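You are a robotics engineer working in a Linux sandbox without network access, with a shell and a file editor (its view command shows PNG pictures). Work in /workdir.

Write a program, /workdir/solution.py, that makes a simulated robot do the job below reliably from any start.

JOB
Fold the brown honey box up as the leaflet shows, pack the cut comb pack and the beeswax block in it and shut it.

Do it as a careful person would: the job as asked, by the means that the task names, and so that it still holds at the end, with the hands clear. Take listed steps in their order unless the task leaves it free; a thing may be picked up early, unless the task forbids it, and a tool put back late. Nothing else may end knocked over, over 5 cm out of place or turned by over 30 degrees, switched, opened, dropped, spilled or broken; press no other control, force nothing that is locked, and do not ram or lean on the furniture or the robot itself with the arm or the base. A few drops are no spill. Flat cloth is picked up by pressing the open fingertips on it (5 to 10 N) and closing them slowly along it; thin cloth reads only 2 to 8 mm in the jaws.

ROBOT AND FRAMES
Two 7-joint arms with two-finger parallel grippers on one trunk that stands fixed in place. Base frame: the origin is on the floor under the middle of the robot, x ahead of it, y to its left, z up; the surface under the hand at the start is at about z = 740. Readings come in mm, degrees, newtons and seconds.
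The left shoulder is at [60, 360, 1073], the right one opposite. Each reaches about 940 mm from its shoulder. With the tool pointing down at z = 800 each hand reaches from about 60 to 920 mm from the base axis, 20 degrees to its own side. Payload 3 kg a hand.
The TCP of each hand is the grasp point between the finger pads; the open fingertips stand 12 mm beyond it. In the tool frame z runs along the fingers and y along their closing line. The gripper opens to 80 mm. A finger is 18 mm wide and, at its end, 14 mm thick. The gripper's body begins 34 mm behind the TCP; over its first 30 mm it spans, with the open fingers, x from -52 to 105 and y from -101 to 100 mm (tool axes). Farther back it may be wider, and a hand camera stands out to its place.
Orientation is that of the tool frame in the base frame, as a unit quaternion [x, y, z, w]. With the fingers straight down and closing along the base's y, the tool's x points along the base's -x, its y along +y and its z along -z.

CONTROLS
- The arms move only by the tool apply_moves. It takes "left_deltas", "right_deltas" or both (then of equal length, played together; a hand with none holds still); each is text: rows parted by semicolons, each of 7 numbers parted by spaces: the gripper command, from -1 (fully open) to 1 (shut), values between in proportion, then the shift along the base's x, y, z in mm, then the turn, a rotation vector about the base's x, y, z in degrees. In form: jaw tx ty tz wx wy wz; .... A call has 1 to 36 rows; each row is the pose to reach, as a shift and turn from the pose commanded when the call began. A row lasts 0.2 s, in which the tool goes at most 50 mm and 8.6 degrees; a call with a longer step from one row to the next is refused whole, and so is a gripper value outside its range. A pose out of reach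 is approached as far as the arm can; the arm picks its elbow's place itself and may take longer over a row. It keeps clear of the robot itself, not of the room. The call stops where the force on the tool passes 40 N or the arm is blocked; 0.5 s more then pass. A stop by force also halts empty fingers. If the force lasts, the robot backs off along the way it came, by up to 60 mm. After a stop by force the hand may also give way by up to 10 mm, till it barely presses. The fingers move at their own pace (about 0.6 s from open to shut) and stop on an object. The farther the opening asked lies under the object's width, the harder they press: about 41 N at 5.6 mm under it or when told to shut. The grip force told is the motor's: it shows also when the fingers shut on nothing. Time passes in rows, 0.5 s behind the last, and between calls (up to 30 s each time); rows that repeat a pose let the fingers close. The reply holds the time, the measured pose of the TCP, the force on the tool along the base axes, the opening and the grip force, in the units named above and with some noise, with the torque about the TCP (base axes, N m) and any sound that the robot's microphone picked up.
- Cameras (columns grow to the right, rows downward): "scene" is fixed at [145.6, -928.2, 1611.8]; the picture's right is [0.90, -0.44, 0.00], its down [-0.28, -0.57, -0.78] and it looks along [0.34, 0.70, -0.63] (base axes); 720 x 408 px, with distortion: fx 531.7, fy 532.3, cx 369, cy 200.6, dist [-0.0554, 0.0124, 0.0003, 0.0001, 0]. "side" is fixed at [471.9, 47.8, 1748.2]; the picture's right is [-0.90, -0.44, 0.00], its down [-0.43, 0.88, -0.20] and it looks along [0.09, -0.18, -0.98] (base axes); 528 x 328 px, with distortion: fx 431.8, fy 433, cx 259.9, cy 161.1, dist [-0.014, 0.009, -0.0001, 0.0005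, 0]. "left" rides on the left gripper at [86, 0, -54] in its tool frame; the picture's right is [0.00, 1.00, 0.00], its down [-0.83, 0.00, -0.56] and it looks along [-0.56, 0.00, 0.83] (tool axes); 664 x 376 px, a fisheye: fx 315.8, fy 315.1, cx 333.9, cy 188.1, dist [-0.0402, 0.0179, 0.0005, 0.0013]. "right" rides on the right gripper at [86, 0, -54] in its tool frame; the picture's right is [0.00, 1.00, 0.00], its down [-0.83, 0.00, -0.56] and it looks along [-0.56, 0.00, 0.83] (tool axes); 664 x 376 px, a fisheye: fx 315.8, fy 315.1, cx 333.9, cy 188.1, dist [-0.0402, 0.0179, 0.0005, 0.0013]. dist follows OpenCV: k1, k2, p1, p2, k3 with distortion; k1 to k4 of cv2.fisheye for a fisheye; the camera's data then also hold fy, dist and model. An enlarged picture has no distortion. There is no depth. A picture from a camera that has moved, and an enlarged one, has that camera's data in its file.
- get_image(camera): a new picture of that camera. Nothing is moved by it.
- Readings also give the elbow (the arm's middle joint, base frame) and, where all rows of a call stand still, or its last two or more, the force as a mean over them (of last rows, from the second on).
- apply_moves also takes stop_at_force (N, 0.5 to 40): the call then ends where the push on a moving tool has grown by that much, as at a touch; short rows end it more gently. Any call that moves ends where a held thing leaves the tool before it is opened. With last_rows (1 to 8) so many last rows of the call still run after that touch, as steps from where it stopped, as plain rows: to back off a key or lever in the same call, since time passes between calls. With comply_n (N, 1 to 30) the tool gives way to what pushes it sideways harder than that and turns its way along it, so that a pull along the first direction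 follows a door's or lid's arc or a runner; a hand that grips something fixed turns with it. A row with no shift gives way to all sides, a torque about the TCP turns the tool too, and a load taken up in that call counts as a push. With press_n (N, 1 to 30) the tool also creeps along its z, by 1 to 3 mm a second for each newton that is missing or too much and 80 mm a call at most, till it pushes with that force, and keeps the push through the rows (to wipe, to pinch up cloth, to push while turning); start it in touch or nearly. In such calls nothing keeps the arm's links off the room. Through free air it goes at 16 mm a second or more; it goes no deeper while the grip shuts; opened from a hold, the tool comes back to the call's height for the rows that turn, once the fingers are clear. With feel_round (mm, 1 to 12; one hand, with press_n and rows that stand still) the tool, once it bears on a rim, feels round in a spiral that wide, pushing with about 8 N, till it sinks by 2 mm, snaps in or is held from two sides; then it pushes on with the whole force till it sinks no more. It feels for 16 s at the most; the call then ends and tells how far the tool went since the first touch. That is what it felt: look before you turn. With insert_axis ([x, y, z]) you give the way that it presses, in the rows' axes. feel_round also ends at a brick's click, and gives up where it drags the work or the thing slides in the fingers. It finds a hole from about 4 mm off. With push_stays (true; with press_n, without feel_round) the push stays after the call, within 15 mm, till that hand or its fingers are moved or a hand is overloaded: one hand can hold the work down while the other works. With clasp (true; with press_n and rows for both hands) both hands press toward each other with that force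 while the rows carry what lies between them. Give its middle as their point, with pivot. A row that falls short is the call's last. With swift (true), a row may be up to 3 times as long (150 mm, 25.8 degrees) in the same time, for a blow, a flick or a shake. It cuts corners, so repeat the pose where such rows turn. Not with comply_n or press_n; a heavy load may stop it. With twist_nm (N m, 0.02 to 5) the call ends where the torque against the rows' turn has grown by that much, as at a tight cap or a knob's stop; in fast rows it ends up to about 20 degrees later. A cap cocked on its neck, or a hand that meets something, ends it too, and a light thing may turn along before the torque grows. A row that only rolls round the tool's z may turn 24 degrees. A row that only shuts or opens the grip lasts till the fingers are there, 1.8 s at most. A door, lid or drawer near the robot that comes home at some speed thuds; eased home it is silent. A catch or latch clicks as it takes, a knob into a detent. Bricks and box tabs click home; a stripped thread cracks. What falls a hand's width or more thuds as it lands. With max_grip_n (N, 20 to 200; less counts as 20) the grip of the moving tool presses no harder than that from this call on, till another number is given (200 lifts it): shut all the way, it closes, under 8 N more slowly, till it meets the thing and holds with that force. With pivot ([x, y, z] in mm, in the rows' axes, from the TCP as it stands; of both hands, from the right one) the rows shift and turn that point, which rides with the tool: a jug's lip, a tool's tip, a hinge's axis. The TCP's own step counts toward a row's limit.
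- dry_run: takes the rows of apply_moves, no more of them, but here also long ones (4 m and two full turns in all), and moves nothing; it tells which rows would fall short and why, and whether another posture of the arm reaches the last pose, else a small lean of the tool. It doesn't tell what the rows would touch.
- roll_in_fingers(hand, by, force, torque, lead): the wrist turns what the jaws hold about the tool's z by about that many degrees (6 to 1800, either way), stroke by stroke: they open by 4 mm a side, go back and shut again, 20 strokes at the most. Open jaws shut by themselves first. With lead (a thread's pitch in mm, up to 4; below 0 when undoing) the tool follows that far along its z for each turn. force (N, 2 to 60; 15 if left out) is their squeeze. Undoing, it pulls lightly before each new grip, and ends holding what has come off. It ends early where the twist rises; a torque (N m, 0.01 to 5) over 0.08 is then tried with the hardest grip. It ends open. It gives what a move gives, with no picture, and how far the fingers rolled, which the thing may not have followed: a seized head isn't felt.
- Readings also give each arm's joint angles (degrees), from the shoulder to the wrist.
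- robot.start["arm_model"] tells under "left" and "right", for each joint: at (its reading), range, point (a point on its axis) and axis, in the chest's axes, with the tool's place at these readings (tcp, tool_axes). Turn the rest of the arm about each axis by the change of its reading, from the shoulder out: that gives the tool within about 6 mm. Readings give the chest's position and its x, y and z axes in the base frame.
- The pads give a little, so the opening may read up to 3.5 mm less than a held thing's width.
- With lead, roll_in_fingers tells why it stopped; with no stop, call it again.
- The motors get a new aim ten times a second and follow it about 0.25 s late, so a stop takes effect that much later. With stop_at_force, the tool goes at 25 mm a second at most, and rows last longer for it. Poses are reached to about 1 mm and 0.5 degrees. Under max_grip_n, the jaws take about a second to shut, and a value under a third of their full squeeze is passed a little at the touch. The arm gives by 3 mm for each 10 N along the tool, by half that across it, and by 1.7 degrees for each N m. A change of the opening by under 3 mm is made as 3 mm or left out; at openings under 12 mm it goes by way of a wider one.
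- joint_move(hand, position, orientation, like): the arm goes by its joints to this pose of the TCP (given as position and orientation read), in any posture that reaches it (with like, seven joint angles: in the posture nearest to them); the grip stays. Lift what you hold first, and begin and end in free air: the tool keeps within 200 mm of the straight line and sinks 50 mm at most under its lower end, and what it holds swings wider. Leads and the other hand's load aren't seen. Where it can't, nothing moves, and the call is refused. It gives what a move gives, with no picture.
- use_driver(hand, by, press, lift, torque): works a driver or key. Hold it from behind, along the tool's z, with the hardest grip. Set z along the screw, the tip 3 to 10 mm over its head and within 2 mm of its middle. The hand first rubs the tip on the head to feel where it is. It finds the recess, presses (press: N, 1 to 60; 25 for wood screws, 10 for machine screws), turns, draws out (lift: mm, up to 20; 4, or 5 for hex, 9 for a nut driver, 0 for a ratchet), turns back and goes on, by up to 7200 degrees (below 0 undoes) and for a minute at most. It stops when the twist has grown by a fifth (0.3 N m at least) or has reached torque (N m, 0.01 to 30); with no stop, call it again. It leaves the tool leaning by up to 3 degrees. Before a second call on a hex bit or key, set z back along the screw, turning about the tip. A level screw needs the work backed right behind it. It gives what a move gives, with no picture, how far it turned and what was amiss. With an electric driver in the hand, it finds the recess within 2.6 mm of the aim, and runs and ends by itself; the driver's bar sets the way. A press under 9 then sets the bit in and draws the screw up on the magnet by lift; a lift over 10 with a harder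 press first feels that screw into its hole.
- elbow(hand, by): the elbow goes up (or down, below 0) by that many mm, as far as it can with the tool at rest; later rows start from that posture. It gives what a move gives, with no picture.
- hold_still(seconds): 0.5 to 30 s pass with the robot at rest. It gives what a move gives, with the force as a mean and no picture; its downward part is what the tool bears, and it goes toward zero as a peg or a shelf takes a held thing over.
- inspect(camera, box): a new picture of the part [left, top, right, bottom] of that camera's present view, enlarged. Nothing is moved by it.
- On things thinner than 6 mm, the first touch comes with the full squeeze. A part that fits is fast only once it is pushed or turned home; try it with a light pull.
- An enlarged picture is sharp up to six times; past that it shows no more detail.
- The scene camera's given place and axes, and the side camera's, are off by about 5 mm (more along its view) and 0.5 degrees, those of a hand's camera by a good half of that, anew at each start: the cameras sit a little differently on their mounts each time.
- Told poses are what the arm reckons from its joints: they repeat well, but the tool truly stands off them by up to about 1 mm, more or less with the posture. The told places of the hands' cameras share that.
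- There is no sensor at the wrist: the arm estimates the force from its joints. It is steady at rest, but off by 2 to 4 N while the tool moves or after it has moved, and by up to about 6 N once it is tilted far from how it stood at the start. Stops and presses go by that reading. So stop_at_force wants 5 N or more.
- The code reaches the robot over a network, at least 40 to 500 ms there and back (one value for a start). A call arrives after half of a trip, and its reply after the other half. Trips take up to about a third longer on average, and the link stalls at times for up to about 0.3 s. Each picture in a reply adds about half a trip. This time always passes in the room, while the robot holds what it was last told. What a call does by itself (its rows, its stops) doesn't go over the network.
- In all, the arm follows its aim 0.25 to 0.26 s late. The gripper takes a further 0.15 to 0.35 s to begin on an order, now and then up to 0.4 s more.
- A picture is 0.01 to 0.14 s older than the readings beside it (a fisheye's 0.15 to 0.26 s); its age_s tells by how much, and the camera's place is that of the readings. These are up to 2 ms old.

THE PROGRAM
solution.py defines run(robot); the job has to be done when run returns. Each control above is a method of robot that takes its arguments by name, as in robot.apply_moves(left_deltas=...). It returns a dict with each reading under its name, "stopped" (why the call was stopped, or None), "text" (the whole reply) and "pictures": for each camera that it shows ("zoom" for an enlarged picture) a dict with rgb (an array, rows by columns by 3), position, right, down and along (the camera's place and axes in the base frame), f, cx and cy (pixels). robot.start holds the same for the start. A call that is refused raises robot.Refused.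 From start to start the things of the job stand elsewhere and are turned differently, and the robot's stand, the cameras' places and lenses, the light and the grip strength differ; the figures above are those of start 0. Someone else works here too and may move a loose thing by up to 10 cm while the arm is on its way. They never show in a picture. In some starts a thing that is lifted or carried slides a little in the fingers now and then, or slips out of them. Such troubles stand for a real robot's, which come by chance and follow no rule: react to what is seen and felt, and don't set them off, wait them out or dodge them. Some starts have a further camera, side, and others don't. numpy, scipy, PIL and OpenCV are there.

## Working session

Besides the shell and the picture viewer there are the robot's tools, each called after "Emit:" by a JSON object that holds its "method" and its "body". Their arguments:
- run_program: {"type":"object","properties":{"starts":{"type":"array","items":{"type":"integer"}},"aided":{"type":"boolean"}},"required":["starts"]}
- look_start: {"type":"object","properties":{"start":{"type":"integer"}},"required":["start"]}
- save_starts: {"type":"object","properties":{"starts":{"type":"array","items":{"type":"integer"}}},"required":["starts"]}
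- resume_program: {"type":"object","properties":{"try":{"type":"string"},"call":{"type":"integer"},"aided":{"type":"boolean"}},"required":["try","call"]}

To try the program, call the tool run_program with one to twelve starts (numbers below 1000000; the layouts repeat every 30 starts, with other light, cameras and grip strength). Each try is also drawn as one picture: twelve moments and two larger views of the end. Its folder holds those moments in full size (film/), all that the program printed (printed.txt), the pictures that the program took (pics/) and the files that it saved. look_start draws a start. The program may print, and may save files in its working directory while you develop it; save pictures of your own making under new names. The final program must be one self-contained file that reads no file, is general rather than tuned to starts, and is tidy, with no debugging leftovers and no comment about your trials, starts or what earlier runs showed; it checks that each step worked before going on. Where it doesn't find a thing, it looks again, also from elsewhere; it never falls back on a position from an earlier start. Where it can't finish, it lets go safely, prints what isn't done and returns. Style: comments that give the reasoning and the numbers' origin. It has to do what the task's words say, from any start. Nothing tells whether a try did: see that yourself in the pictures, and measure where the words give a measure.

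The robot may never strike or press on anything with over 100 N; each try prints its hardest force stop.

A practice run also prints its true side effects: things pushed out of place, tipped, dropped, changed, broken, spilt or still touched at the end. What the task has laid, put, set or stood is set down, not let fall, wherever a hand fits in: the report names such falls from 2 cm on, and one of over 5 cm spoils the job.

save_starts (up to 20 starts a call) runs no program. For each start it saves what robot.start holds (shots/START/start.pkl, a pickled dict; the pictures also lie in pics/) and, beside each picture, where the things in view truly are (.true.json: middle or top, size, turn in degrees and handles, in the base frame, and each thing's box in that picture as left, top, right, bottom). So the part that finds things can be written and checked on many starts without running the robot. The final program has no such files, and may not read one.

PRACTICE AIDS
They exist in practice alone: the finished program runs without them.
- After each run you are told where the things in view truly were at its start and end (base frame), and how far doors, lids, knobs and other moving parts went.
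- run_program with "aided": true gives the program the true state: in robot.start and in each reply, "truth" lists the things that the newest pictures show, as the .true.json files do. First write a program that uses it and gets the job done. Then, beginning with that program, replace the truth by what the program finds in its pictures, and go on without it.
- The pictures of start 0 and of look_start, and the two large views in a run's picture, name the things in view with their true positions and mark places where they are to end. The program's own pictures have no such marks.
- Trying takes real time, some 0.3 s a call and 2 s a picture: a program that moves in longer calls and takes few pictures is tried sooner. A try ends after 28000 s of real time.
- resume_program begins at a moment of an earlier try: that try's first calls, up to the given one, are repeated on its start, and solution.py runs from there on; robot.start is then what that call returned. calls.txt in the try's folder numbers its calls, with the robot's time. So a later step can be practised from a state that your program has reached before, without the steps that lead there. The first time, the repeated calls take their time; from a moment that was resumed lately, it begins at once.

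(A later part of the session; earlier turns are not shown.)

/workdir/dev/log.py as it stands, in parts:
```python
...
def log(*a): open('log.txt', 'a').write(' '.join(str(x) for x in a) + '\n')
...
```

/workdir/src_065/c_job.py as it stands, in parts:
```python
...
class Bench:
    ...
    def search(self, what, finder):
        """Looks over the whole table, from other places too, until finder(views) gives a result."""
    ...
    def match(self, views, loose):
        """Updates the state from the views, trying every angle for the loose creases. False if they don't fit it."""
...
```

```bash
cd /workdir; ls exp | tail -20; cat mkd; cat dev/log*.py 2>/dev/null | head -80; ls dev
```

```text
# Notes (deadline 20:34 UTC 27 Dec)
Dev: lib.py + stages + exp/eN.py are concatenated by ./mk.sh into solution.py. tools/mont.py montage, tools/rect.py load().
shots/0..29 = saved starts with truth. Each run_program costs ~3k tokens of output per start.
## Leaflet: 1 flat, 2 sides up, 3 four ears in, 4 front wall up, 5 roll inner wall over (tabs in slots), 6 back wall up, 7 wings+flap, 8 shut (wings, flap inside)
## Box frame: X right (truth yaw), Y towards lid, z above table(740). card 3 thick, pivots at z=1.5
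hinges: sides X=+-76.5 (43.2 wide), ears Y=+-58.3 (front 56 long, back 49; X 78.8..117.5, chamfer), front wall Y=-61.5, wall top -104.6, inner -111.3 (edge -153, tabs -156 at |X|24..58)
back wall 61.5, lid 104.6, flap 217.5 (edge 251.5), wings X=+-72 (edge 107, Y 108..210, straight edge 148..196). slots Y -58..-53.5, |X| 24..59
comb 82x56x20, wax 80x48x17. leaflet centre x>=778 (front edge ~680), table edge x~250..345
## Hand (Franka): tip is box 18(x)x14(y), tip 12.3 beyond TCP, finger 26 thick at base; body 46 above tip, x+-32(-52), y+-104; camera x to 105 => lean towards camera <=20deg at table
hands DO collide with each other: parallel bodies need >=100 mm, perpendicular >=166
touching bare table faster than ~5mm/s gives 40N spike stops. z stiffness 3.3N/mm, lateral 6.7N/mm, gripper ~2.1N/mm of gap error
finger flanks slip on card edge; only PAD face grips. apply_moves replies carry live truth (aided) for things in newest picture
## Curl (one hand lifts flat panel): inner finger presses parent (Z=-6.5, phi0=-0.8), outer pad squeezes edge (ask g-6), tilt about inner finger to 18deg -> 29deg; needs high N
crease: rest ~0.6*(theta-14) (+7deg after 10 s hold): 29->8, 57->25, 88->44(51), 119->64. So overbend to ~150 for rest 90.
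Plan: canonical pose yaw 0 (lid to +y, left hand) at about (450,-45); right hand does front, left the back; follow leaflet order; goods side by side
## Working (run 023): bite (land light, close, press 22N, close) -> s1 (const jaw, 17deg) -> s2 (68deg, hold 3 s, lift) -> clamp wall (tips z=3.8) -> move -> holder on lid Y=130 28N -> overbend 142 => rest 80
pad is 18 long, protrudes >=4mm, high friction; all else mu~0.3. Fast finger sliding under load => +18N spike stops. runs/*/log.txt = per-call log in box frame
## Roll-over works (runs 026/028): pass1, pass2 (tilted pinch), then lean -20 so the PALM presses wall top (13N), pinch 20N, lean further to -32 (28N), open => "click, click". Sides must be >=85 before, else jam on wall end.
resume 028_start5 call 162 = tray locked
e24.py
e25.py
e26.py
e27.py
e3.py
e30.py
e31.py
e32.py
e33.py
e34.py
e35.py
e36.py
e37.py
e38.py
e4.py
e5.py
e6.py
e7.py
e8.py
e9.py
#!/bin/bash
cat src/[a-e]_*.py dev/log.py "$@" > solution.py

# ---------------------------------------------------------------- development only
import traceback, pickle
np.set_printoptions(precision=1, suppress=True, linewidth=200)
TRUTH = {}
def note_truth(r):
    t = r.get('truth')
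    if t:
        for x in (t['things'] if isinstance(t, dict) else t):
            TRUTH[x['name'].replace('brown honey box ', '') if x['name'] != 'lid' else 'jar lid'] = dict(x, t=id(t))
def true_frame(name='brown honey box'):
    t = TRUTH[name]; c = np.array(t['centre'], float); yaw = t['yaw']
    l, w = TRUTH.get('lid'), TRUTH.get('back wall')
    if name == 'brown honey box' and l and w and l['t'] == t['t'] and abs(l['now']) < 3 and abs(w['now']) < 3:
        d = np.array(l['centre']) - c; yaw += np.clip(wrap(np.degrees(np.arctan2(-d[0], d[1])) - yaw), -.5, .5)
    return Frame(c[0], c[1], yaw)
def log(*a): open('log.txt', 'a').write(' '.join(str(x) for x in a) + '\n')
_call = Arms.call; _old = {}
def call(s, control, **k):
    r = _call(s, control, **k); note_truth(r); s.n = getattr(s, 'n', 0) + 1
    st = [f for f in traceback.extract_stack() if f.filename.endswith('solution.py') and f.name not in ('call', 'send', 'move', 'move_both', '<genexpr>', '<lambda>', 'wait', '<listcomp>')][-1]
    out = '%3d %6.1f %s:%d ' % (s.n, s.readings['time_s'], st.name, st.lineno)
    B = WORLD
    if 'brown honey box' in TRUTH:
        t = TRUTH['brown honey box']; B = true_frame(); out += 'box %.0f %.0f %.0f y%.1f t%.0f ' % (*t['centre'], B.yaw, t['tilt'])
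    elif getattr(s, 'job', None) is not None and getattr(s.job, 'box', None) is not None: B = s.job.box
    for h in HANDS:
        if h + '_deltas' in k:
            p, R = s.pose(h); g = s.gap(h); a = B.local(p + R @ [0, -g / 2, TIP]); c = B.local(p + R @ [0, g / 2, TIP]); F = B.axes.T @ r[h + '_force']
            out += '%s(%.1f %.1f %.1f)(%.1f %.1f %.1f) g%.1f f%.1f F(%.0f %.0f %.0f) ' % (h[0].upper(), *a, *c, g, s.grip(h), *F)
        elif abs(s.push(h)) > 7: out += '%sF%.0f ' % (h[0].upper(), s.push(h))
    if control != 'apply_moves': out += control + ' '
    for n, v in TRUTH.items():
        if 'now' in v and _old.get(n, 0) != round(v['now']): _old[n] = round(v['now']); out += '%s=%d ' % (''.join(w[0] for w in n.split()), _old[n])
    if control == 'joint_move' or st.name == 'rest' or 'out of reach' in r['text']: out += ' '.join(str(np.round(s.readings[h + '_joint angles']).astype(int)) for h in HANDS).replace('  ', ' ')
    if r.get('stopped'): out += 'STOP ' + r['stopped'][:90]
    for l in r['text'].split('\n'):
        if 'heard' in l or 'out of reach' in l: out += ' ' + l[:150]
    log(out)
    if control == 'get_image' and r.get('truth'): pickle.dump((s.n, k['camera'], s.readings['time_s'], dict(TRUTH), [s.pose(h) for h in HANDS]), open('truth.pkl', 'ab'))
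    return r
Arms.call = call
TN = {n: n.replace('wing', 'lid wing').replace('flap', 'lid flap') for n in CREASES}
def errs(s):
    out = 'SEE %.1f %.1f y%.1f ' % tuple(s.state[k] for k in PLACE)
    if 'brown honey box' in TRUTH:
        B = true_frame(); out += 'err(%.1f %.1f %.1f) ' % (*B.local(s.box.origin)[:2], wrap(s.box.yaw - B.yaw))
    return out + ' '.join('%s=%.0f/%s' % (''.join(w[0] for w in TN[n].split()), s.state[n], '%.0f' % TRUTH[TN[n]]['now'] if TN[n] in TRUTH else '?') for n in CREASES if abs(s.state[n]) > 2 or abs(TRUTH.get(TN[n], {}).get('now', 0)) > 2)
_fit = fit_box; AG = []
def fit_box(*a, **k):
    r = _fit(*a, **k); AG.append('%.2f' % r[2]); return r
_match = Bench.match
def match(s, views, loose):
    AG.clear(); before = dict(s.state); r = _match(s, views, loose); log('   ', errs(s), 'ag', *AG, r)
    pickle.dump((s.arms.n, before, loose, dict(s.state), s.mounts, len(views)), open('looks.pkl', 'ab')); return r
Bench.match = match
_survey = Bench.survey
def survey(s):
    s.arms.job = s; note_truth(s.arms.robot.start); _survey(s); log('   ', errs(s), 'ag', *AG, s.mounts, 'near far', s.near, s.far)
Bench.survey = survey
_find = find_block
def find_block(name, views, floor=0.0):
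    F = _find(name, views, floor); t = TRUTH.get({'comb pack': 'cut comb pack', 'wax block': 'beeswax block'}[name])
    log('    FIND', name, F and (F.origin[:2], round(F.yaw)), *(('err', F.origin[:2] - t['centre'][:2], round(wrap(F.yaw - t['yaw'], 180), 1)) if F and t else ())); return F
_run = run
def run(robot):
    try: _run(robot)
    except Exception as e: print('ERR', repr(e)[:200], [f.lineno for f in traceback.extract_tb(e.__traceback__)])
g1.py
log.py
mock.py
smoke.py
```

View /workdir/runs/067_start63/film.png

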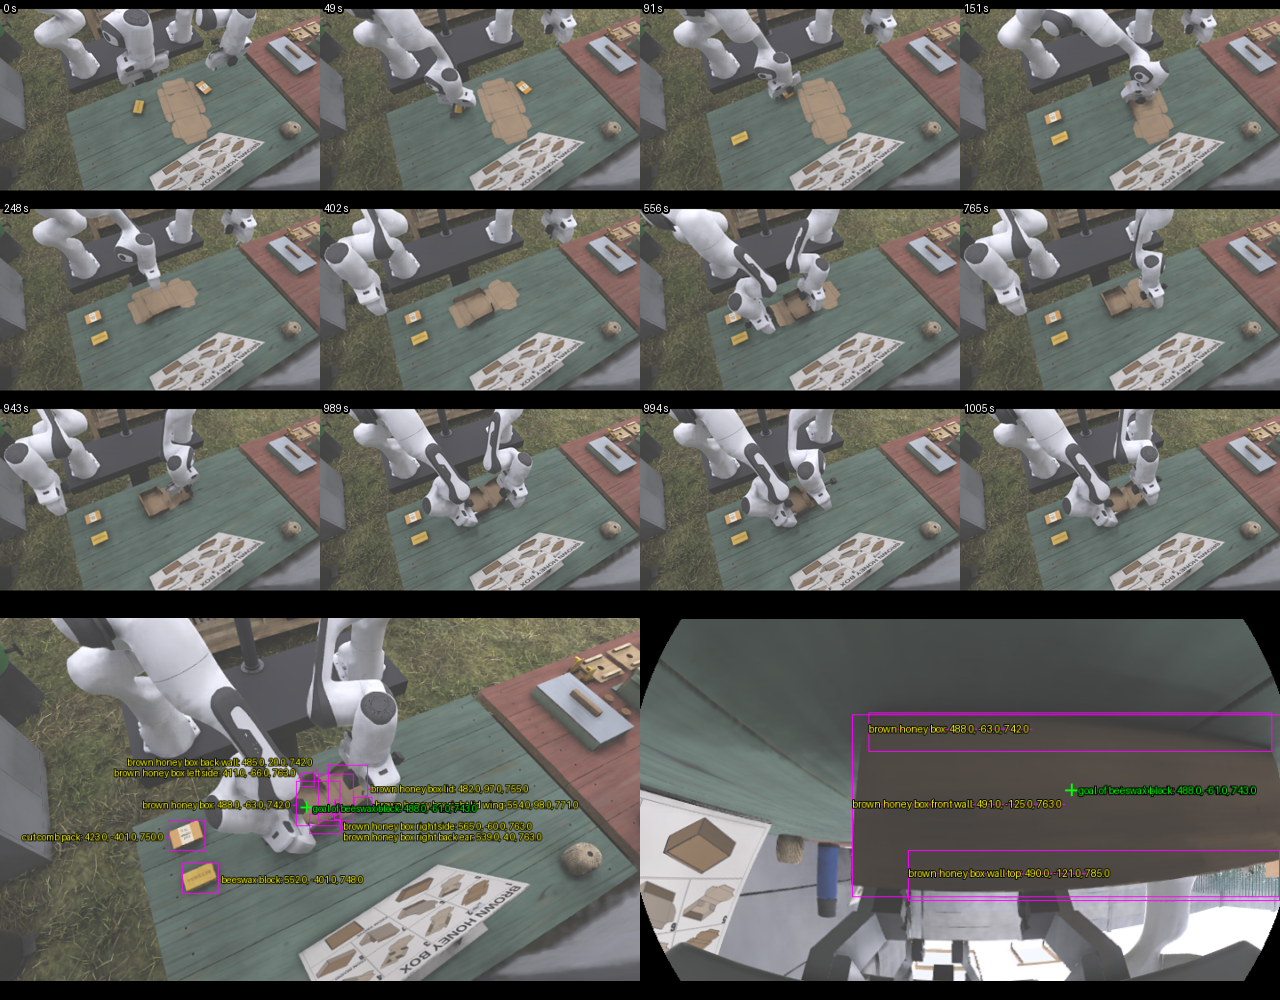

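```bash
cd /workdir; cat > tools/earstat.py <<'E'
import re,sys,glob
for d in sorted(glob.glob('runs/05[37]_*')+glob.glob('runs/061_*')+glob.glob('runs/064_*')):
    try: L=open(d+'/log.txt').read().splitlines()
    except: continue
    st={}; out=[]; prev=None
    for l in L:
        m=re.match(r'\s*\d+\s+[\d.]+ (\w+):',l)
        fn=m[1] if m else None
        if fn=='start_back_wall' and not out: out.append('ears %s %s'%(st.get('lbe'),st.get('rbe')))
        if m:
            for k,v in re.findall(r'\b(\w+)=(-?\d+)\b(?!/)',l): st[k]=int(v)
        if fn=='start_back_wall' and 'hold_still' in l: out.append('top bw%s l%s e%s,%s t%s'%(st.get('bw'),st.get('l'),st.get('lbe'),st.get('rbe'),re.search(r' t(\d+)',l)[1]))
        if fn=='stand_back_wall' and 'hold_still' in l: out.append('| stand bw%s l%s e%s,%s t%s'%(st.get('bw'),st.get('l'),st.get('lbe'),st.get('rbe'),re.search(r' t(\d+)',l)[1]))
        if fn=='put_in' and not any(o.startswith('rest') for o in out): out.append('rest bw%s l%s'%(st.get('bw'),st.get('l')))
    print(d[5:],*out)
E
python3 tools/earstat.py
```

```text
053_start1
053_start10
053_start13 ears 75 76 top bw22 l36 e75,78 t5 | stand bw54 l78 e146,150 t1 | stand bw27 l44 e86,87 t0 | stand bw69 l61 e88,114 t5 | stand bw71 l60 e88,110 t2 rest bw36 l44
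053_start16 ears 82 81 top bw50 l7 e82,86 t0 | stand bw91 l9 e90,90 t2 rest bw43 l0
053_start2 ears 82 81 top bw51 l7 e82,86 t0 | stand bw91 l11 e90,90 t2 rest bw44 l1
053_start24 ears 78 77 top bw29 l31 e78,81 t4 | stand bw91 l26 e90,90 t3 rest bw44 l15
053_start3 ears 77 76 top bw25 l34 e77,80 t4 | stand bw53 l78 e145,150 t0 | stand bw74 l59 e88,107 t2 rest bw37 l44
053_start4 ears 76 76 top bw24 l35 e76,79 t5 | stand bw58 l75 e147,152 t0 | stand bw72 l60 e88,113 t2 | stand bw72 l60 e88,100 t1 rest bw38 l42
053_start6
053_start8 ears 79 80 top bw48 l8 e79,85 t0 | stand bw91 l15 e90,90 t2 rest bw44 l5
057_start30 ears 77 77 top bw39 l20 e77,84 t2 | stand bw91 l25 e90,90 t3 rest bw44 l13
057_start35 ears 76 76 top bw22 l38 e76,78 t5 | stand bw62 l71 e143,140 t1 | stand bw72 l60 e88,109 t2 rest bw36 l42
057_start37 ears 77 76 top bw24 l36 e77,79 t4 | stand bw63 l70 e143,142 t2 | stand bw71 l60 e88,110 t2 rest bw36 l42
057_start39 ears 77 76 top bw44 l16 e77,84 t0 | stand bw91 l28 e91,90 t1 rest bw45 l12
057_start41 ears 78 78 top bw35 l25 e78,83 t2 | stand bw91 l26 e90,90 t4 rest bw43 l13
057_start42 ears 78 78 top bw32 l30 e78,82 t3 | stand bw91 l26 e90,90 t2 rest bw44 l14
057_start44 ears 78 78 top bw42 l16 e78,84 t1 | stand bw91 l24 e90,90 t3 rest bw44 l10
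057_start45 ears 78 78 top bw39 l21 e78,84 t1 | stand bw91 l25 e90,90 t4 rest bw44 l13
057_start47 ears 80 79 top bw41 l19 e80,84 t1 | stand bw91 l22 e90,90 t2 rest bw44 l9
057_start48 ears 79 79 top bw42 l18 e79,84 t2 | stand bw91 l22 e90,90 t2 rest bw45 l9
057_start49 ears 78 79 top bw41 l18 e78,84 t1 | stand bw91 l26 e90,90 t4 rest bw44 l11
057_start50 ears 78 78 top bw34 l28 e78,83 t3 | stand bw91 l28 e90,90 t4 rest bw44 l14
061_start31 ears 76 76 top bw23 l36 e76,80 t5 | stand bw59 l73 e143,147 t1 | stand bw68 l62 e88,111 t5 | stand bw70 l60 e88,107 t2 rest bw36 l43
061_start32 ears 78 78 top bw33 l27 e78,83 t3 | stand bw91 l27 e90,90 t5 rest bw43 l14
061_start33 ears 79 79 top bw34 l26 e79,83 t3 | stand bw91 l25 e90,90 t3 rest bw44 l13
061_start43 ears 69 77 top bw12 l47 e69,77 t8 | stand bw63 l71 e144,148 t1 | stand bw69 l62 e88,117 t5 rest bw35 l46
061_start51 ears 78 79 top bw29 l32 e78,82 t4 | stand bw91 l28 e90,90 t3 rest bw45 l16
061_start52 ears 78 78 top bw37 l23 e78,84 t2 | stand bw91 l26 e90,90 t3 rest bw44 l13
061_start53 ears 81 79 top bw50 l7 e81,86 t0 | stand bw91 l15 e90,90 t2 rest bw44 l4
061_start55 ears 76 75 top bw18 l40 e76,77 t6 | stand bw64 l69 e141,137 t2 | stand bw68 l62 e88,112 t6 | stand bw70 l61 e88,107 t2 rest bw36 l44
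061_start56
061_start57 ears 78 77 top bw26 l33 e78,81 t4 | stand bw87 l34 e89,89 t3 rest bw42 l20
061_start58 ears 78 78 top bw26 l33 e78,81 t4 | stand bw61 l70 e141,140 t0 | stand bw72 l60 e88,88 t2 | stand bw71 l60 e88,88 t1 rest bw37 l40
061_start59
064_start59
```

```bash
cd /workdir; for r in 061_start31 061_start53 061_start43; do echo == $r; grep -n "lbe=\|rbe=" runs/$r/log.txt | cut -c1-230 | head -32; done
```

```text
== 061_start31
116:103  185.3 act:972 box 467 -52 741 y-0.7 t0 LF21 R(49.8 2.4 23.9)(-11.0 2.0 22.3) g60.8 f3.2 F(5 -1 17) rbe=-8 rs=142 rfe=-8 lbe=1 
117:104  190.8 act:974 box 467 -52 741 y-0.7 t0 LF21 RF12 hold_still rbe=-28 rs=148 rfe=-27 
118:105  195.2 act:975 box 467 -52 742 y-0.7 t0 LF22 R(96.9 3.7 70.6)(36.9 3.0 70.4) g60.1 f0.1 F(-0 4 0) rbe=-10 rs=86 rfe=-10 
127:    SEE 466.7 -49.7 y-0.6 err(-0.3 1.3 0.1) rs=86/86 rfe=-11/-10 rbe=-11/-10 ag 0.96 0.96 True
131:    SEE 466.9 -50.7 y-0.5 err(-0.2 0.3 0.2) rs=87/86 rfe=-11/-10 rbe=-12/-10 ag 0.89 0.90 True
144:    SEE 473.9 -50.0 y-0.2 err(-0.1 1.0 0.1) rs=87/86 rfe=-10/-10 rbe=-14/-10 ls=11/11 ag 0.94 0.94 True
157:    SEE 488.3 -48.9 y1.2 err(-0.7 1.2 0.1) rs=86/85 rfe=-11/-10 rbe=-12/-10 ls=42/41 ag 0.90 0.90 True
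166:    SEE 490.9 -47.9 y2.2 err(-0.1 1.1 0.1) rs=86/85 rfe=-11/-10 rbe=-12/-10 ls=50/48 ag 0.92 0.91 True
171:153  290.3 act:972 box 495 -49 741 y2.8 t0 LF20 R(10.4 1.0 21.0)(-51.0 1.2 22.0) g61.4 f6.5 F(-12 -4 18) lfe=-9 ls=142 lbe=-9 
172:154  295.9 act:974 box 495 -49 741 y2.8 t0 LF20 RF11 hold_still lfe=-28 ls=149 lbe=-29 
173:155  299.5 act:975 box 495 -49 742 y2.8 t0 LF19 R(-40.3 1.2 69.4)(-100.4 1.8 69.4) g60.1 f0.1 F(-0 1 -2) lfe=-11 ls=86 lbe=-12 
182:    SEE 494.4 -47.1 y2.9 err(0.5 1.8 0.4) rs=85/85 rfe=-10/-10 rbe=-11/-10 ls=87/86 lfe=-11/-11 lbe=-14/-12 ag 0.92 0.92 True
189:    SEE 493.8 -48.7 y2.5 err(-0.2 0.3 -0.0) rs=85/85 rfe=-12/-10 rbe=-11/-10 ls=89/86 lfe=-11/-11 lbe=-14/-12 ag 0.87 0.90 True
196:176  349.1 act:1020 box 497 -49 741 y2.1 t0 L(38.0 42.3 16.3)(38.0 42.3 16.3) g0.0 f32.2 F(-1 2 1) RF21 rbe=134 rs=78 
198:178  356.3 act:1024 box 497 -49 742 y2.1 t0 L(34.5 78.3 66.6)(34.5 78.3 66.6) g0.0 f32.6 F(-1 1 1) RF20 rbe=77 
200:180  365.2 act:1020 box 493 -48 742 y3.6 t0 L(-40.0 41.9 16.1)(-40.0 41.9 16.1) g0.0 f31.8 F(1 1 2) RF19 ls=78 lbe=138 
202:182  372.4 act:1024 box 493 -48 742 y3.6 t0 L(-36.6 77.5 66.1)(-36.6 77.5 66.1) g0.0 f32.2 F(-0 0 -1) RF19 ls=76 lbe=79 
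211:    SEE 494.1 -49.9 y3.6 err(1.0 -2.0 0.0) rs=80/78 rfe=-13/-10 rbe=71/77 ls=75/76 lfe=-12/-11 lbe=81/79 ag 0.77 0.76 0.78 0.77 True
219:    SEE 493.0 -46.5 y3.8 err(0.1 1.5 0.2) rs=79/78 rfe=-11/-10 rbe=76/77 ls=77/76 lfe=-11/-11 lbe=81/79 ag 0.99 0.99 True
241:    SEE 492.8 -47.0 y3.9 err(-0.2 1.0 0.3) rs=82/78 rfe=77/82 rbe=76/77 ls=81/80 lfe=81/84 lbe=81/79 ag 1.00 0.98 True
245:    SEE 492.2 -46.8 y3.9 err(-0.8 1.2 0.3) rs=79/78 rfe=79/82 rbe=78/77 ls=81/80 lfe=81/84 lbe=81/79 ag 0.97 0.97 True
258:    SEE 491.9 -39.5 y4.2 err(-1.0 1.6 -0.1) iw=24/24 rs=79/78 rfe=79/82 rbe=77/77 ls=81/80 lfe=81/84 lbe=81/79 ag 0.93 0.92 True
266:    SEE 492.4 -39.3 y4.1 err(-0.5 1.8 -0.1) iw=21/24 rs=80/78 rfe=79/82 rbe=76/77 ls=81/80 lfe=79/84 lbe=81/79 ag 0.94 0.95 True
269:243  519.5 raise_front:1061 box 493 -41 742 y4.3 t0 L(-25.3 40.9 13.3)(24.3 40.6 13.3) g49.6 f0.0 F(-1 -0 0) lbe=78 
270:244  522.6 raise_front:1062 box 493 -41 741 y3.9 t0 L(-23.8 41.1 6.3)(25.8 41.3 6.9) g49.6 f0.2 F(-2 3 20) rbe=76 rs=77 ls=82 lbe=75 
271:245  530.5 raise_front:1063 box 493 -40 741 y3.9 t0 LF21 R(0.5 -36.0 53.5)(0.5 -36.0 53.5) g0.0 f32.4 F(-2 -9 13) rs=78 lfe=152 ls=81 rfe=134 wt=46 fw=97 iw=35 bw=1 lbe=76 
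273:247  538.2 raise_front:1066 box 494 -40 741 y3.9 t0 LF21 RF21 hold_still rbe=77 rs=79 rfe=137 wt=55 iw=25 
274:248  543.2 raise_front:1067 box 494 -40 741 y3.9 t0 LF20 R(-1.5 -127.6 99.0)(-1.5 -127.6 99.0) g0.0 f33.0 F(-1 2 -2) rbe=76 rs=78 lfe=88 ls=81 rfe=82 wt=30 fw=56 iw=26 lbe=77 
275:249  544.4 lift_off:662 box 494 -40 742 y3.9 t0 L(-26.7 39.9 82.1)(22.9 40.0 82.1) g49.6 f0.1 F(-0 2 -1) bw=0 lbe=76 
284:    SEE 493.6 -37.4 y4.0 err(-0.2 2.6 0.1) fw=53/56 wt=29/30 iw=29/26 rs=81/78 rfe=75/82 rbe=76/76 ls=81/81 lfe=83/88 lbe=80/76 ag 0.98 0.98 True
328:    SEE 494.4 -35.6 y4.2 err(-0.4 2.4 -0.0) fw=88/89 wt=82/80 iw=98/99 rs=90/89 rfe=82/90 rbe=78/76 ls=89/89 lfe=82/90 lbe=82/76 ag 0.94 0.92 True
342:    SEE 496.6 -36.6 y4.2 err(1.7 1.3 -0.1) fw=86/89 wt=87/86 iw=92/93 rs=89/89 rfe=82/90 rbe=78/76 ls=89/89 lfe=82/90 lbe=82/76 ag 0.97 0.97 True
== 061_start53
133:117  226.9 act:972 box 468 -46 741 y-0.7 t0 LF21 R(50.0 0.2 23.6)(-10.8 0.5 22.2) g60.8 f3.9 F(9 -7 14) rbe=-8 rfe=-8 rs=142 
134:118  232.6 act:974 box 468 -46 741 y-0.7 t0 LF21 RF11 hold_still rbe=-27 rfe=-26 rs=148 
135:119  236.3 act:975 box 468 -46 742 y-0.7 t0 LF21 R(96.4 0.7 69.6)(36.8 0.4 69.4) g59.6 f0.1 F(2 -1 -1) rbe=-10 rfe=-10 rs=86 
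144:    SEE 468.1 -46.4 y-0.8 err(0.1 -0.4 -0.1) rs=87/86 rfe=-10/-10 rbe=-11/-10 ag 0.97 0.98 True
148:    SEE 468.5 -46.7 y-0.8 err(0.5 -0.7 -0.1) rs=86/86 rfe=-11/-10 rbe=-12/-10 ag 0.93 0.94 True
161:    SEE 474.9 -45.1 y-0.6 err(0.9 -0.1 0.1) rs=86/86 rfe=-11/-10 rbe=-13/-10 ls=12/11 ag 0.93 0.94 True
174:    SEE 481.4 -44.6 y-0.4 err(0.4 -0.6 -0.1) rs=86/86 rfe=-11/-10 rbe=-12/-10 ls=35/34 ag 0.93 0.91 True
183:    SEE 485.0 -44.5 y0.1 err(1.0 -0.5 0.1) rs=86/85 rfe=-11/-10 rbe=-13/-10 ls=48/47 ag 0.93 0.93 True
188:167  336.1 act:972 box 488 -45 741 y0.7 t0 LF21 R(10.7 0.9 21.1)(-50.6 1.0 22.4) g61.4 f5.8 F(-12 -5 19) lbe=-10 lfe=-10 ls=143 
189:168  341.8 act:974 box 488 -45 741 y0.7 t0 LF21 RF12 hold_still lbe=-29 lfe=-29 ls=149 
190:169  345.6 act:975 box 488 -45 742 y0.7 t0 LF22 R(-39.3 1.1 70.3)(-99.1 1.5 70.3) g59.8 f0.0 F(1 -1 -2) lbe=-12 lfe=-12 ls=86 
199:    SEE 487.6 -46.2 y0.9 err(0.6 -1.2 0.2) rs=87/85 rfe=-10/-10 rbe=-11/-10 ls=86/86 lfe=-12/-12 lbe=-13/-12 ag 0.84 0.84 0.84 0.84 True
206:    SEE 486.8 -44.4 y1.0 err(-0.2 0.6 0.3) rs=86/85 rfe=-10/-10 rbe=-11/-10 ls=88/86 lfe=-12/-12 lbe=-12/-12 ag 0.95 0.94 True
212:189  397.1 act:1020 box 487 -45 741 y0.7 t0 L(41.2 42.9 17.1)(41.2 42.9 17.1) g0.0 f26.1 F(-2 1 0) RF22 iw=1 rbe=139 rs=77 
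214:191  404.6 act:1024 box 487 -45 741 y0.7 t0 L(37.1 79.1 66.3)(37.1 79.1 66.3) g0.0 f26.1 F(-0 0 1) RF22 rbe=80 
216:193  413.8 act:1020 box 487 -45 741 y1.1 t0 L(-42.5 42.6 16.4)(-42.5 42.6 16.4) g0.0 f29.7 F(1 0 2) RF21 lbe=144 ls=80 
218:195  421.2 act:1024 box 487 -45 742 y0.7 t0 L(-39.1 78.9 65.7)(-39.1 78.9 65.7) g0.0 f29.9 F(-1 1 1) RF21 lbe=83 ls=78 
227:    SEE 486.9 -44.1 y1.2 err(-0.1 0.9 0.1) rs=78/77 rfe=-11/-10 rbe=81/80 ls=79/78 lfe=-11/-12 lbe=83/83 ag 0.89 0.87 True
235:    SEE 487.6 -45.3 y0.9 err(0.6 -0.3 -0.2) rs=78/77 rfe=-10/-10 rbe=80/80 ls=79/78 lfe=-11/-12 lbe=83/83 ag 0.93 0.93 True
257:    SEE 487.6 -45.3 y1.0 err(0.6 -0.3 0.3) rs=80/79 rfe=78/82 rbe=80/80 ls=82/82 lfe=83/84 lbe=83/83 ag 0.94 0.94 True
261:    SEE 488.0 -45.7 y1.1 err(1.0 -0.7 0.4) rs=80/79 rfe=79/82 rbe=80/80 ls=82/82 lfe=83/84 lbe=83/83 ag 0.96 0.96 True
274:    SEE 487.1 -41.6 y1.2 err(0.1 -0.7 -0.3) iw=24/25 rs=80/79 rfe=79/82 rbe=80/80 ls=82/82 lfe=83/83 lbe=83/83 ag 0.91 0.91 True
282:    SEE 486.8 -41.4 y1.2 err(-0.2 -0.4 -0.3) iw=24/25 rs=81/79 rfe=78/82 rbe=80/80 ls=82/82 lfe=84/83 lbe=83/83 ag 0.90 0.90 True
286:257  580.8 raise_front:1062 box 488 -41 741 y1.1 t0 L(-25.2 38.7 5.8)(24.8 38.8 6.4) g50.0 f0.2 F(-4 1 23) lbe=81 rbe=79 rs=80 
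290:261  602.3 raise_front:1067 box 489 -41 741 y1.4 t0 LF21 R(-2.1 -129.0 98.8)(-2.1 -129.0 98.8) g0.0 f29.2 F(2 1 -0) lfe=84 ls=83 iw=27 rbe=80 wt=32 fw=54 rfe=82 
291:262  603.6 lift_off:662 box 488 -40 742 y1.1 t0 L(-26.4 38.1 81.8)(23.6 38.1 81.8) g50.0 f0.1 F(1 2 1) bw=0 rbe=79 
300:    SEE 488.3 -41.3 y1.0 err(0.3 -1.3 -0.0) fw=54/54 wt=28/32 iw=30/27 rs=83/82 rfe=77/82 rbe=79/79 ls=84/83 lfe=84/84 lbe=79/81 ag 0.96 0.96 True
343:    SEE 491.3 -41.1 y1.4 err(0.3 -0.1 -0.0) fw=88/89 wt=82/81 iw=98/98 rs=90/89 rfe=83/90 rbe=81/79 ls=90/89 lfe=84/90 lbe=84/81 ag 0.88 0.89 True
347:    SEE 491.0 -40.3 y1.6 err(-0.0 0.7 0.1) fw=89/89 wt=82/81 iw=98/98 rs=90/89 rfe=83/90 rbe=81/79 ls=89/89 lfe=84/90 lbe=84/81 ag 0.99 0.99 True
360:    SEE 489.5 -40.4 y2.1 err(-0.5 0.7 0.3) fw=89/89 wt=82/81 iw=98/98 rs=90/89 rfe=83/90 rbe=81/79 ls=89/89 lfe=84/90 lbe=84/81 ag 0.97 0.97 True
373:    SEE 486.2 -41.5 y2.7 err(-0.7 0.6 0.2) fw=89/89 wt=82/81 iw=98/98 rs=90/89 rfe=83/90 rbe=81/79 rlw=16/19 ls=89/89 lfe=84/90 lbe=84/81 ag 0.98 0.97 True
388:    SEE 480.7 -43.4 y3.4 err(-1.3 -0.3 0.2) fw=89/89 wt=82/81 iw=98/98 rs=89/89 rfe=83/90 rbe=81/79 rlw=91/92 ls=90/89 lfe=84/90 lbe=84/81 ag 1.00 1.00 True
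== 061_start43
134:119  245.5 act:972 box 454 -47 741 y-0.7 t0 LF22 R(50.7 2.2 24.0)(-10.3 2.2 22.6) g61.0 f2.1 F(4 -3 16) rfe=-8 lbe=1 rbe=-8 rs=142 
135:120  251.4 act:974 box 454 -47 741 y-0.7 t0 LF21 RF10 hold_still rfe=-27 rbe=-28 rs=148 
136:121  255.2 act:975 box 454 -47 741 y-0.7 t0 LF21 R(97.3 2.4 70.2)(37.7 2.0 70.2) g59.6 f0.1 F(-0 1 -0) rfe=-11 rbe=-11 rs=86 
145:    SEE 455.1 -45.6 y-0.5 err(1.1 1.4 0.2) rs=87/86 rfe=-11/-11 rbe=-12/-11 ag 0.99 0.98 True
149:    SEE 455.3 -45.5 y-0.6 err(1.2 1.5 0.1) rs=87/86 rfe=-11/-11 rbe=-12/-11 ag 0.94 0.94 True
163:    SEE 459.8 -45.1 y-0.4 err(0.8 0.9 -0.0) rs=87/86 rfe=-11/-11 rbe=-13/-11 ls=12/11 ag 0.93 0.94 True
177:    SEE 475.8 -43.8 y1.3 err(0.9 1.2 0.2) rs=87/86 rfe=-12/-11 rbe=-15/-11 ls=41/42 ag 0.92 0.95 True
186:    SEE 479.4 -43.2 y1.7 err(0.5 1.8 -0.3) rs=87/86 rfe=-12/-11 rbe=-13/-11 ls=48/48 ag 0.96 0.95 True
191:171  371.3 act:972 box 481 -45 741 y2.1 t0 LF17 R(13.3 2.4 22.1)(-49.2 2.6 23.1) g62.5 f6.1 F(-12 -4 21) lfe=-10 ls=143 lbe=-10 
192:172  377.1 act:974 box 481 -45 741 y2.1 t0 LF17 RF12 hold_still lfe=-33 ls=150 lbe=-34 
193:173  381.0 act:975 box 481 -45 742 y2.1 t0 LF17 R(-37.9 1.8 70.7)(-97.5 2.3 70.5) g59.6 f0.0 F(-0 1 -1) lfe=-14 ls=87 lbe=-15 
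206:    SEE 482.1 -43.7 y2.2 err(0.2 1.3 0.0) rs=86/86 rfe=-11/-11 rbe=-12/-11 ls=88/87 lfe=1/-14 lbe=1/-15 ag 0.89 0.89 True
213:    SEE 481.8 -45.0 y2.1 err(-0.2 0.0 -0.0) rs=87/86 rfe=-11/-11 rbe=-12/-11 ls=88/87 lfe=1/-14 lbe=-14/-15 ag 0.87 0.87 True
220:198  447.6 act:1020 box 482 -45 741 y2.1 t0 L(41.4 41.6 16.3)(41.4 41.6 16.3) g0.0 f16.9 F(-1 -0 1) RF22 iw=1 rbe=143 rs=81 
222:200  455.2 act:1024 box 482 -45 742 y2.1 t0 L(37.2 78.1 66.0)(37.2 78.1 66.0) g0.0 f17.0 F(-0 -1 -1) RF20 rbe=83 rs=80 
223:201  457.7 act:1019 box 482 -45 742 y2.1 t0 L(-95.7 90.4 10.7)(-51.7 90.4 10.9) g44.0 f0.0 F(-0 -1 -2) RF21 rbe=82 
224:202  464.8 act:1020 box 478 -44 741 y3.6 t0 L(-36.3 41.2 16.3)(-36.3 41.2 16.3) g0.0 f17.2 F(1 0 -0) RF21 iw=0 ls=80 lbe=135 
226:204  472.5 act:1024 box 478 -44 742 y3.6 t0 L(-32.3 77.6 65.7)(-32.3 77.6 65.7) g0.0 f17.4 F(-2 -2 -2) RF20 iw=1 ls=79 lbe=78 
235:    SEE 478.3 -44.0 y3.5 err(0.3 -0.0 -0.1) rs=80/80 rfe=-11/-11 rbe=83/82 ls=80/79 lfe=1/-14 lbe=75/78 ag 0.90 0.90 True
243:    SEE 478.8 -42.8 y3.6 err(0.9 1.2 0.0) rs=81/80 rfe=-11/-11 rbe=83/82 ls=80/79 lfe=-14/-14 lbe=78/78 ag 0.95 0.95 True
265:    SEE 479.1 -42.8 y3.6 err(0.2 1.2 0.1) rs=80/79 rfe=79/83 rbe=84/82 ls=81/80 lfe=83/84 lbe=77/78 ag 0.97 0.97 True
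269:    SEE 479.1 -42.9 y3.6 err(0.2 1.1 0.1) rs=81/79 rfe=80/83 rbe=84/82 ls=81/80 lfe=83/84 lbe=77/78 ag 0.96 0.96 True
283:    SEE 478.8 -38.1 y3.7 err(1.0 1.8 0.1) iw=25/23 rs=82/79 rfe=80/83 rbe=83/82 ls=81/80 lfe=83/84 lbe=77/78 ag 0.95 0.94 True
291:    SEE 478.8 -38.0 y3.7 err(0.9 2.0 0.1) iw=22/23 rs=80/79 rfe=79/83 rbe=83/82 ls=81/80 lfe=82/84 lbe=78/78 ag 0.97 0.96 True
295:267  643.1 raise_front:1062 box 487 -40 741 y3.9 t0 L(-31.6 41.1 5.5)(17.9 40.6 5.3) g49.6 f0.1 F(-4 1 17) ls=82 lbe=73 rbe=80 rs=87 
301:273  665.0 draw_out:636 box 486 -37 741 y3.9 t0 L(-42.2 59.9 72.1)(32.2 59.3 72.3) g74.4 f0.1 F(-0 0 -1) ls=82 lbe=69 rbe=77 
309:    SEE 485.8 -35.2 y3.8 err(-0.1 1.8 -0.1) fw=66/50 wt=-0/25 iw=23/25 rs=84/83 rfe=77/83 rbe=80/77 ls=83/82 lfe=81/84 lbe=78/69 ag 0.93 0.94 True
321:    SEE 459.6 -43.2 y0.2 err(0.6 2.8 0.2) fw=57/44 wt=-0/25 iw=22/25 rs=88/87 rfe=77/83 rbe=77/77 ls=83/82 lfe=81/84 lbe=78/69 ag 0.88 0.86 True
328:    SEE 459.4 -44.0 y0.2 err(0.4 2.0 0.2) fw=52/44 wt=0/25 iw=37/25 rs=88/87 rfe=77/83 rbe=77/77 ls=83/82 lfe=80/84 lbe=77/69 ag 0.90 0.94 True
370:    SEE 460.7 -44.0 y0.3 err(0.7 2.0 -0.1) fw=88/89 wt=82/80 iw=98/99 rs=90/89 rfe=83/90 rbe=78/77 ls=89/89 lfe=83/90 lbe=75/69 ag 0.98 0.98 True
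382:    SEE 460.8 -45.0 y0.3 err(-0.2 -0.0 -0.1) fw=88/89 wt=87/86 iw=92/93 rs=90/89 rfe=83/90 rbe=78/77 ls=89/89 lfe=83/90 lbe=75/69 ag 1.00 1.00 True
396:    SEE 459.8 -44.8 y0.8 err(-0.2 0.2 -0.3) fw=87/89 wt=87/86 iw=92/93 rs=93/89 rfe=83/90 rbe=78/77 rlw=8/8 ls=89/89 lfe=83/90 lbe=75/69 ag 1.00 1.00 True
```

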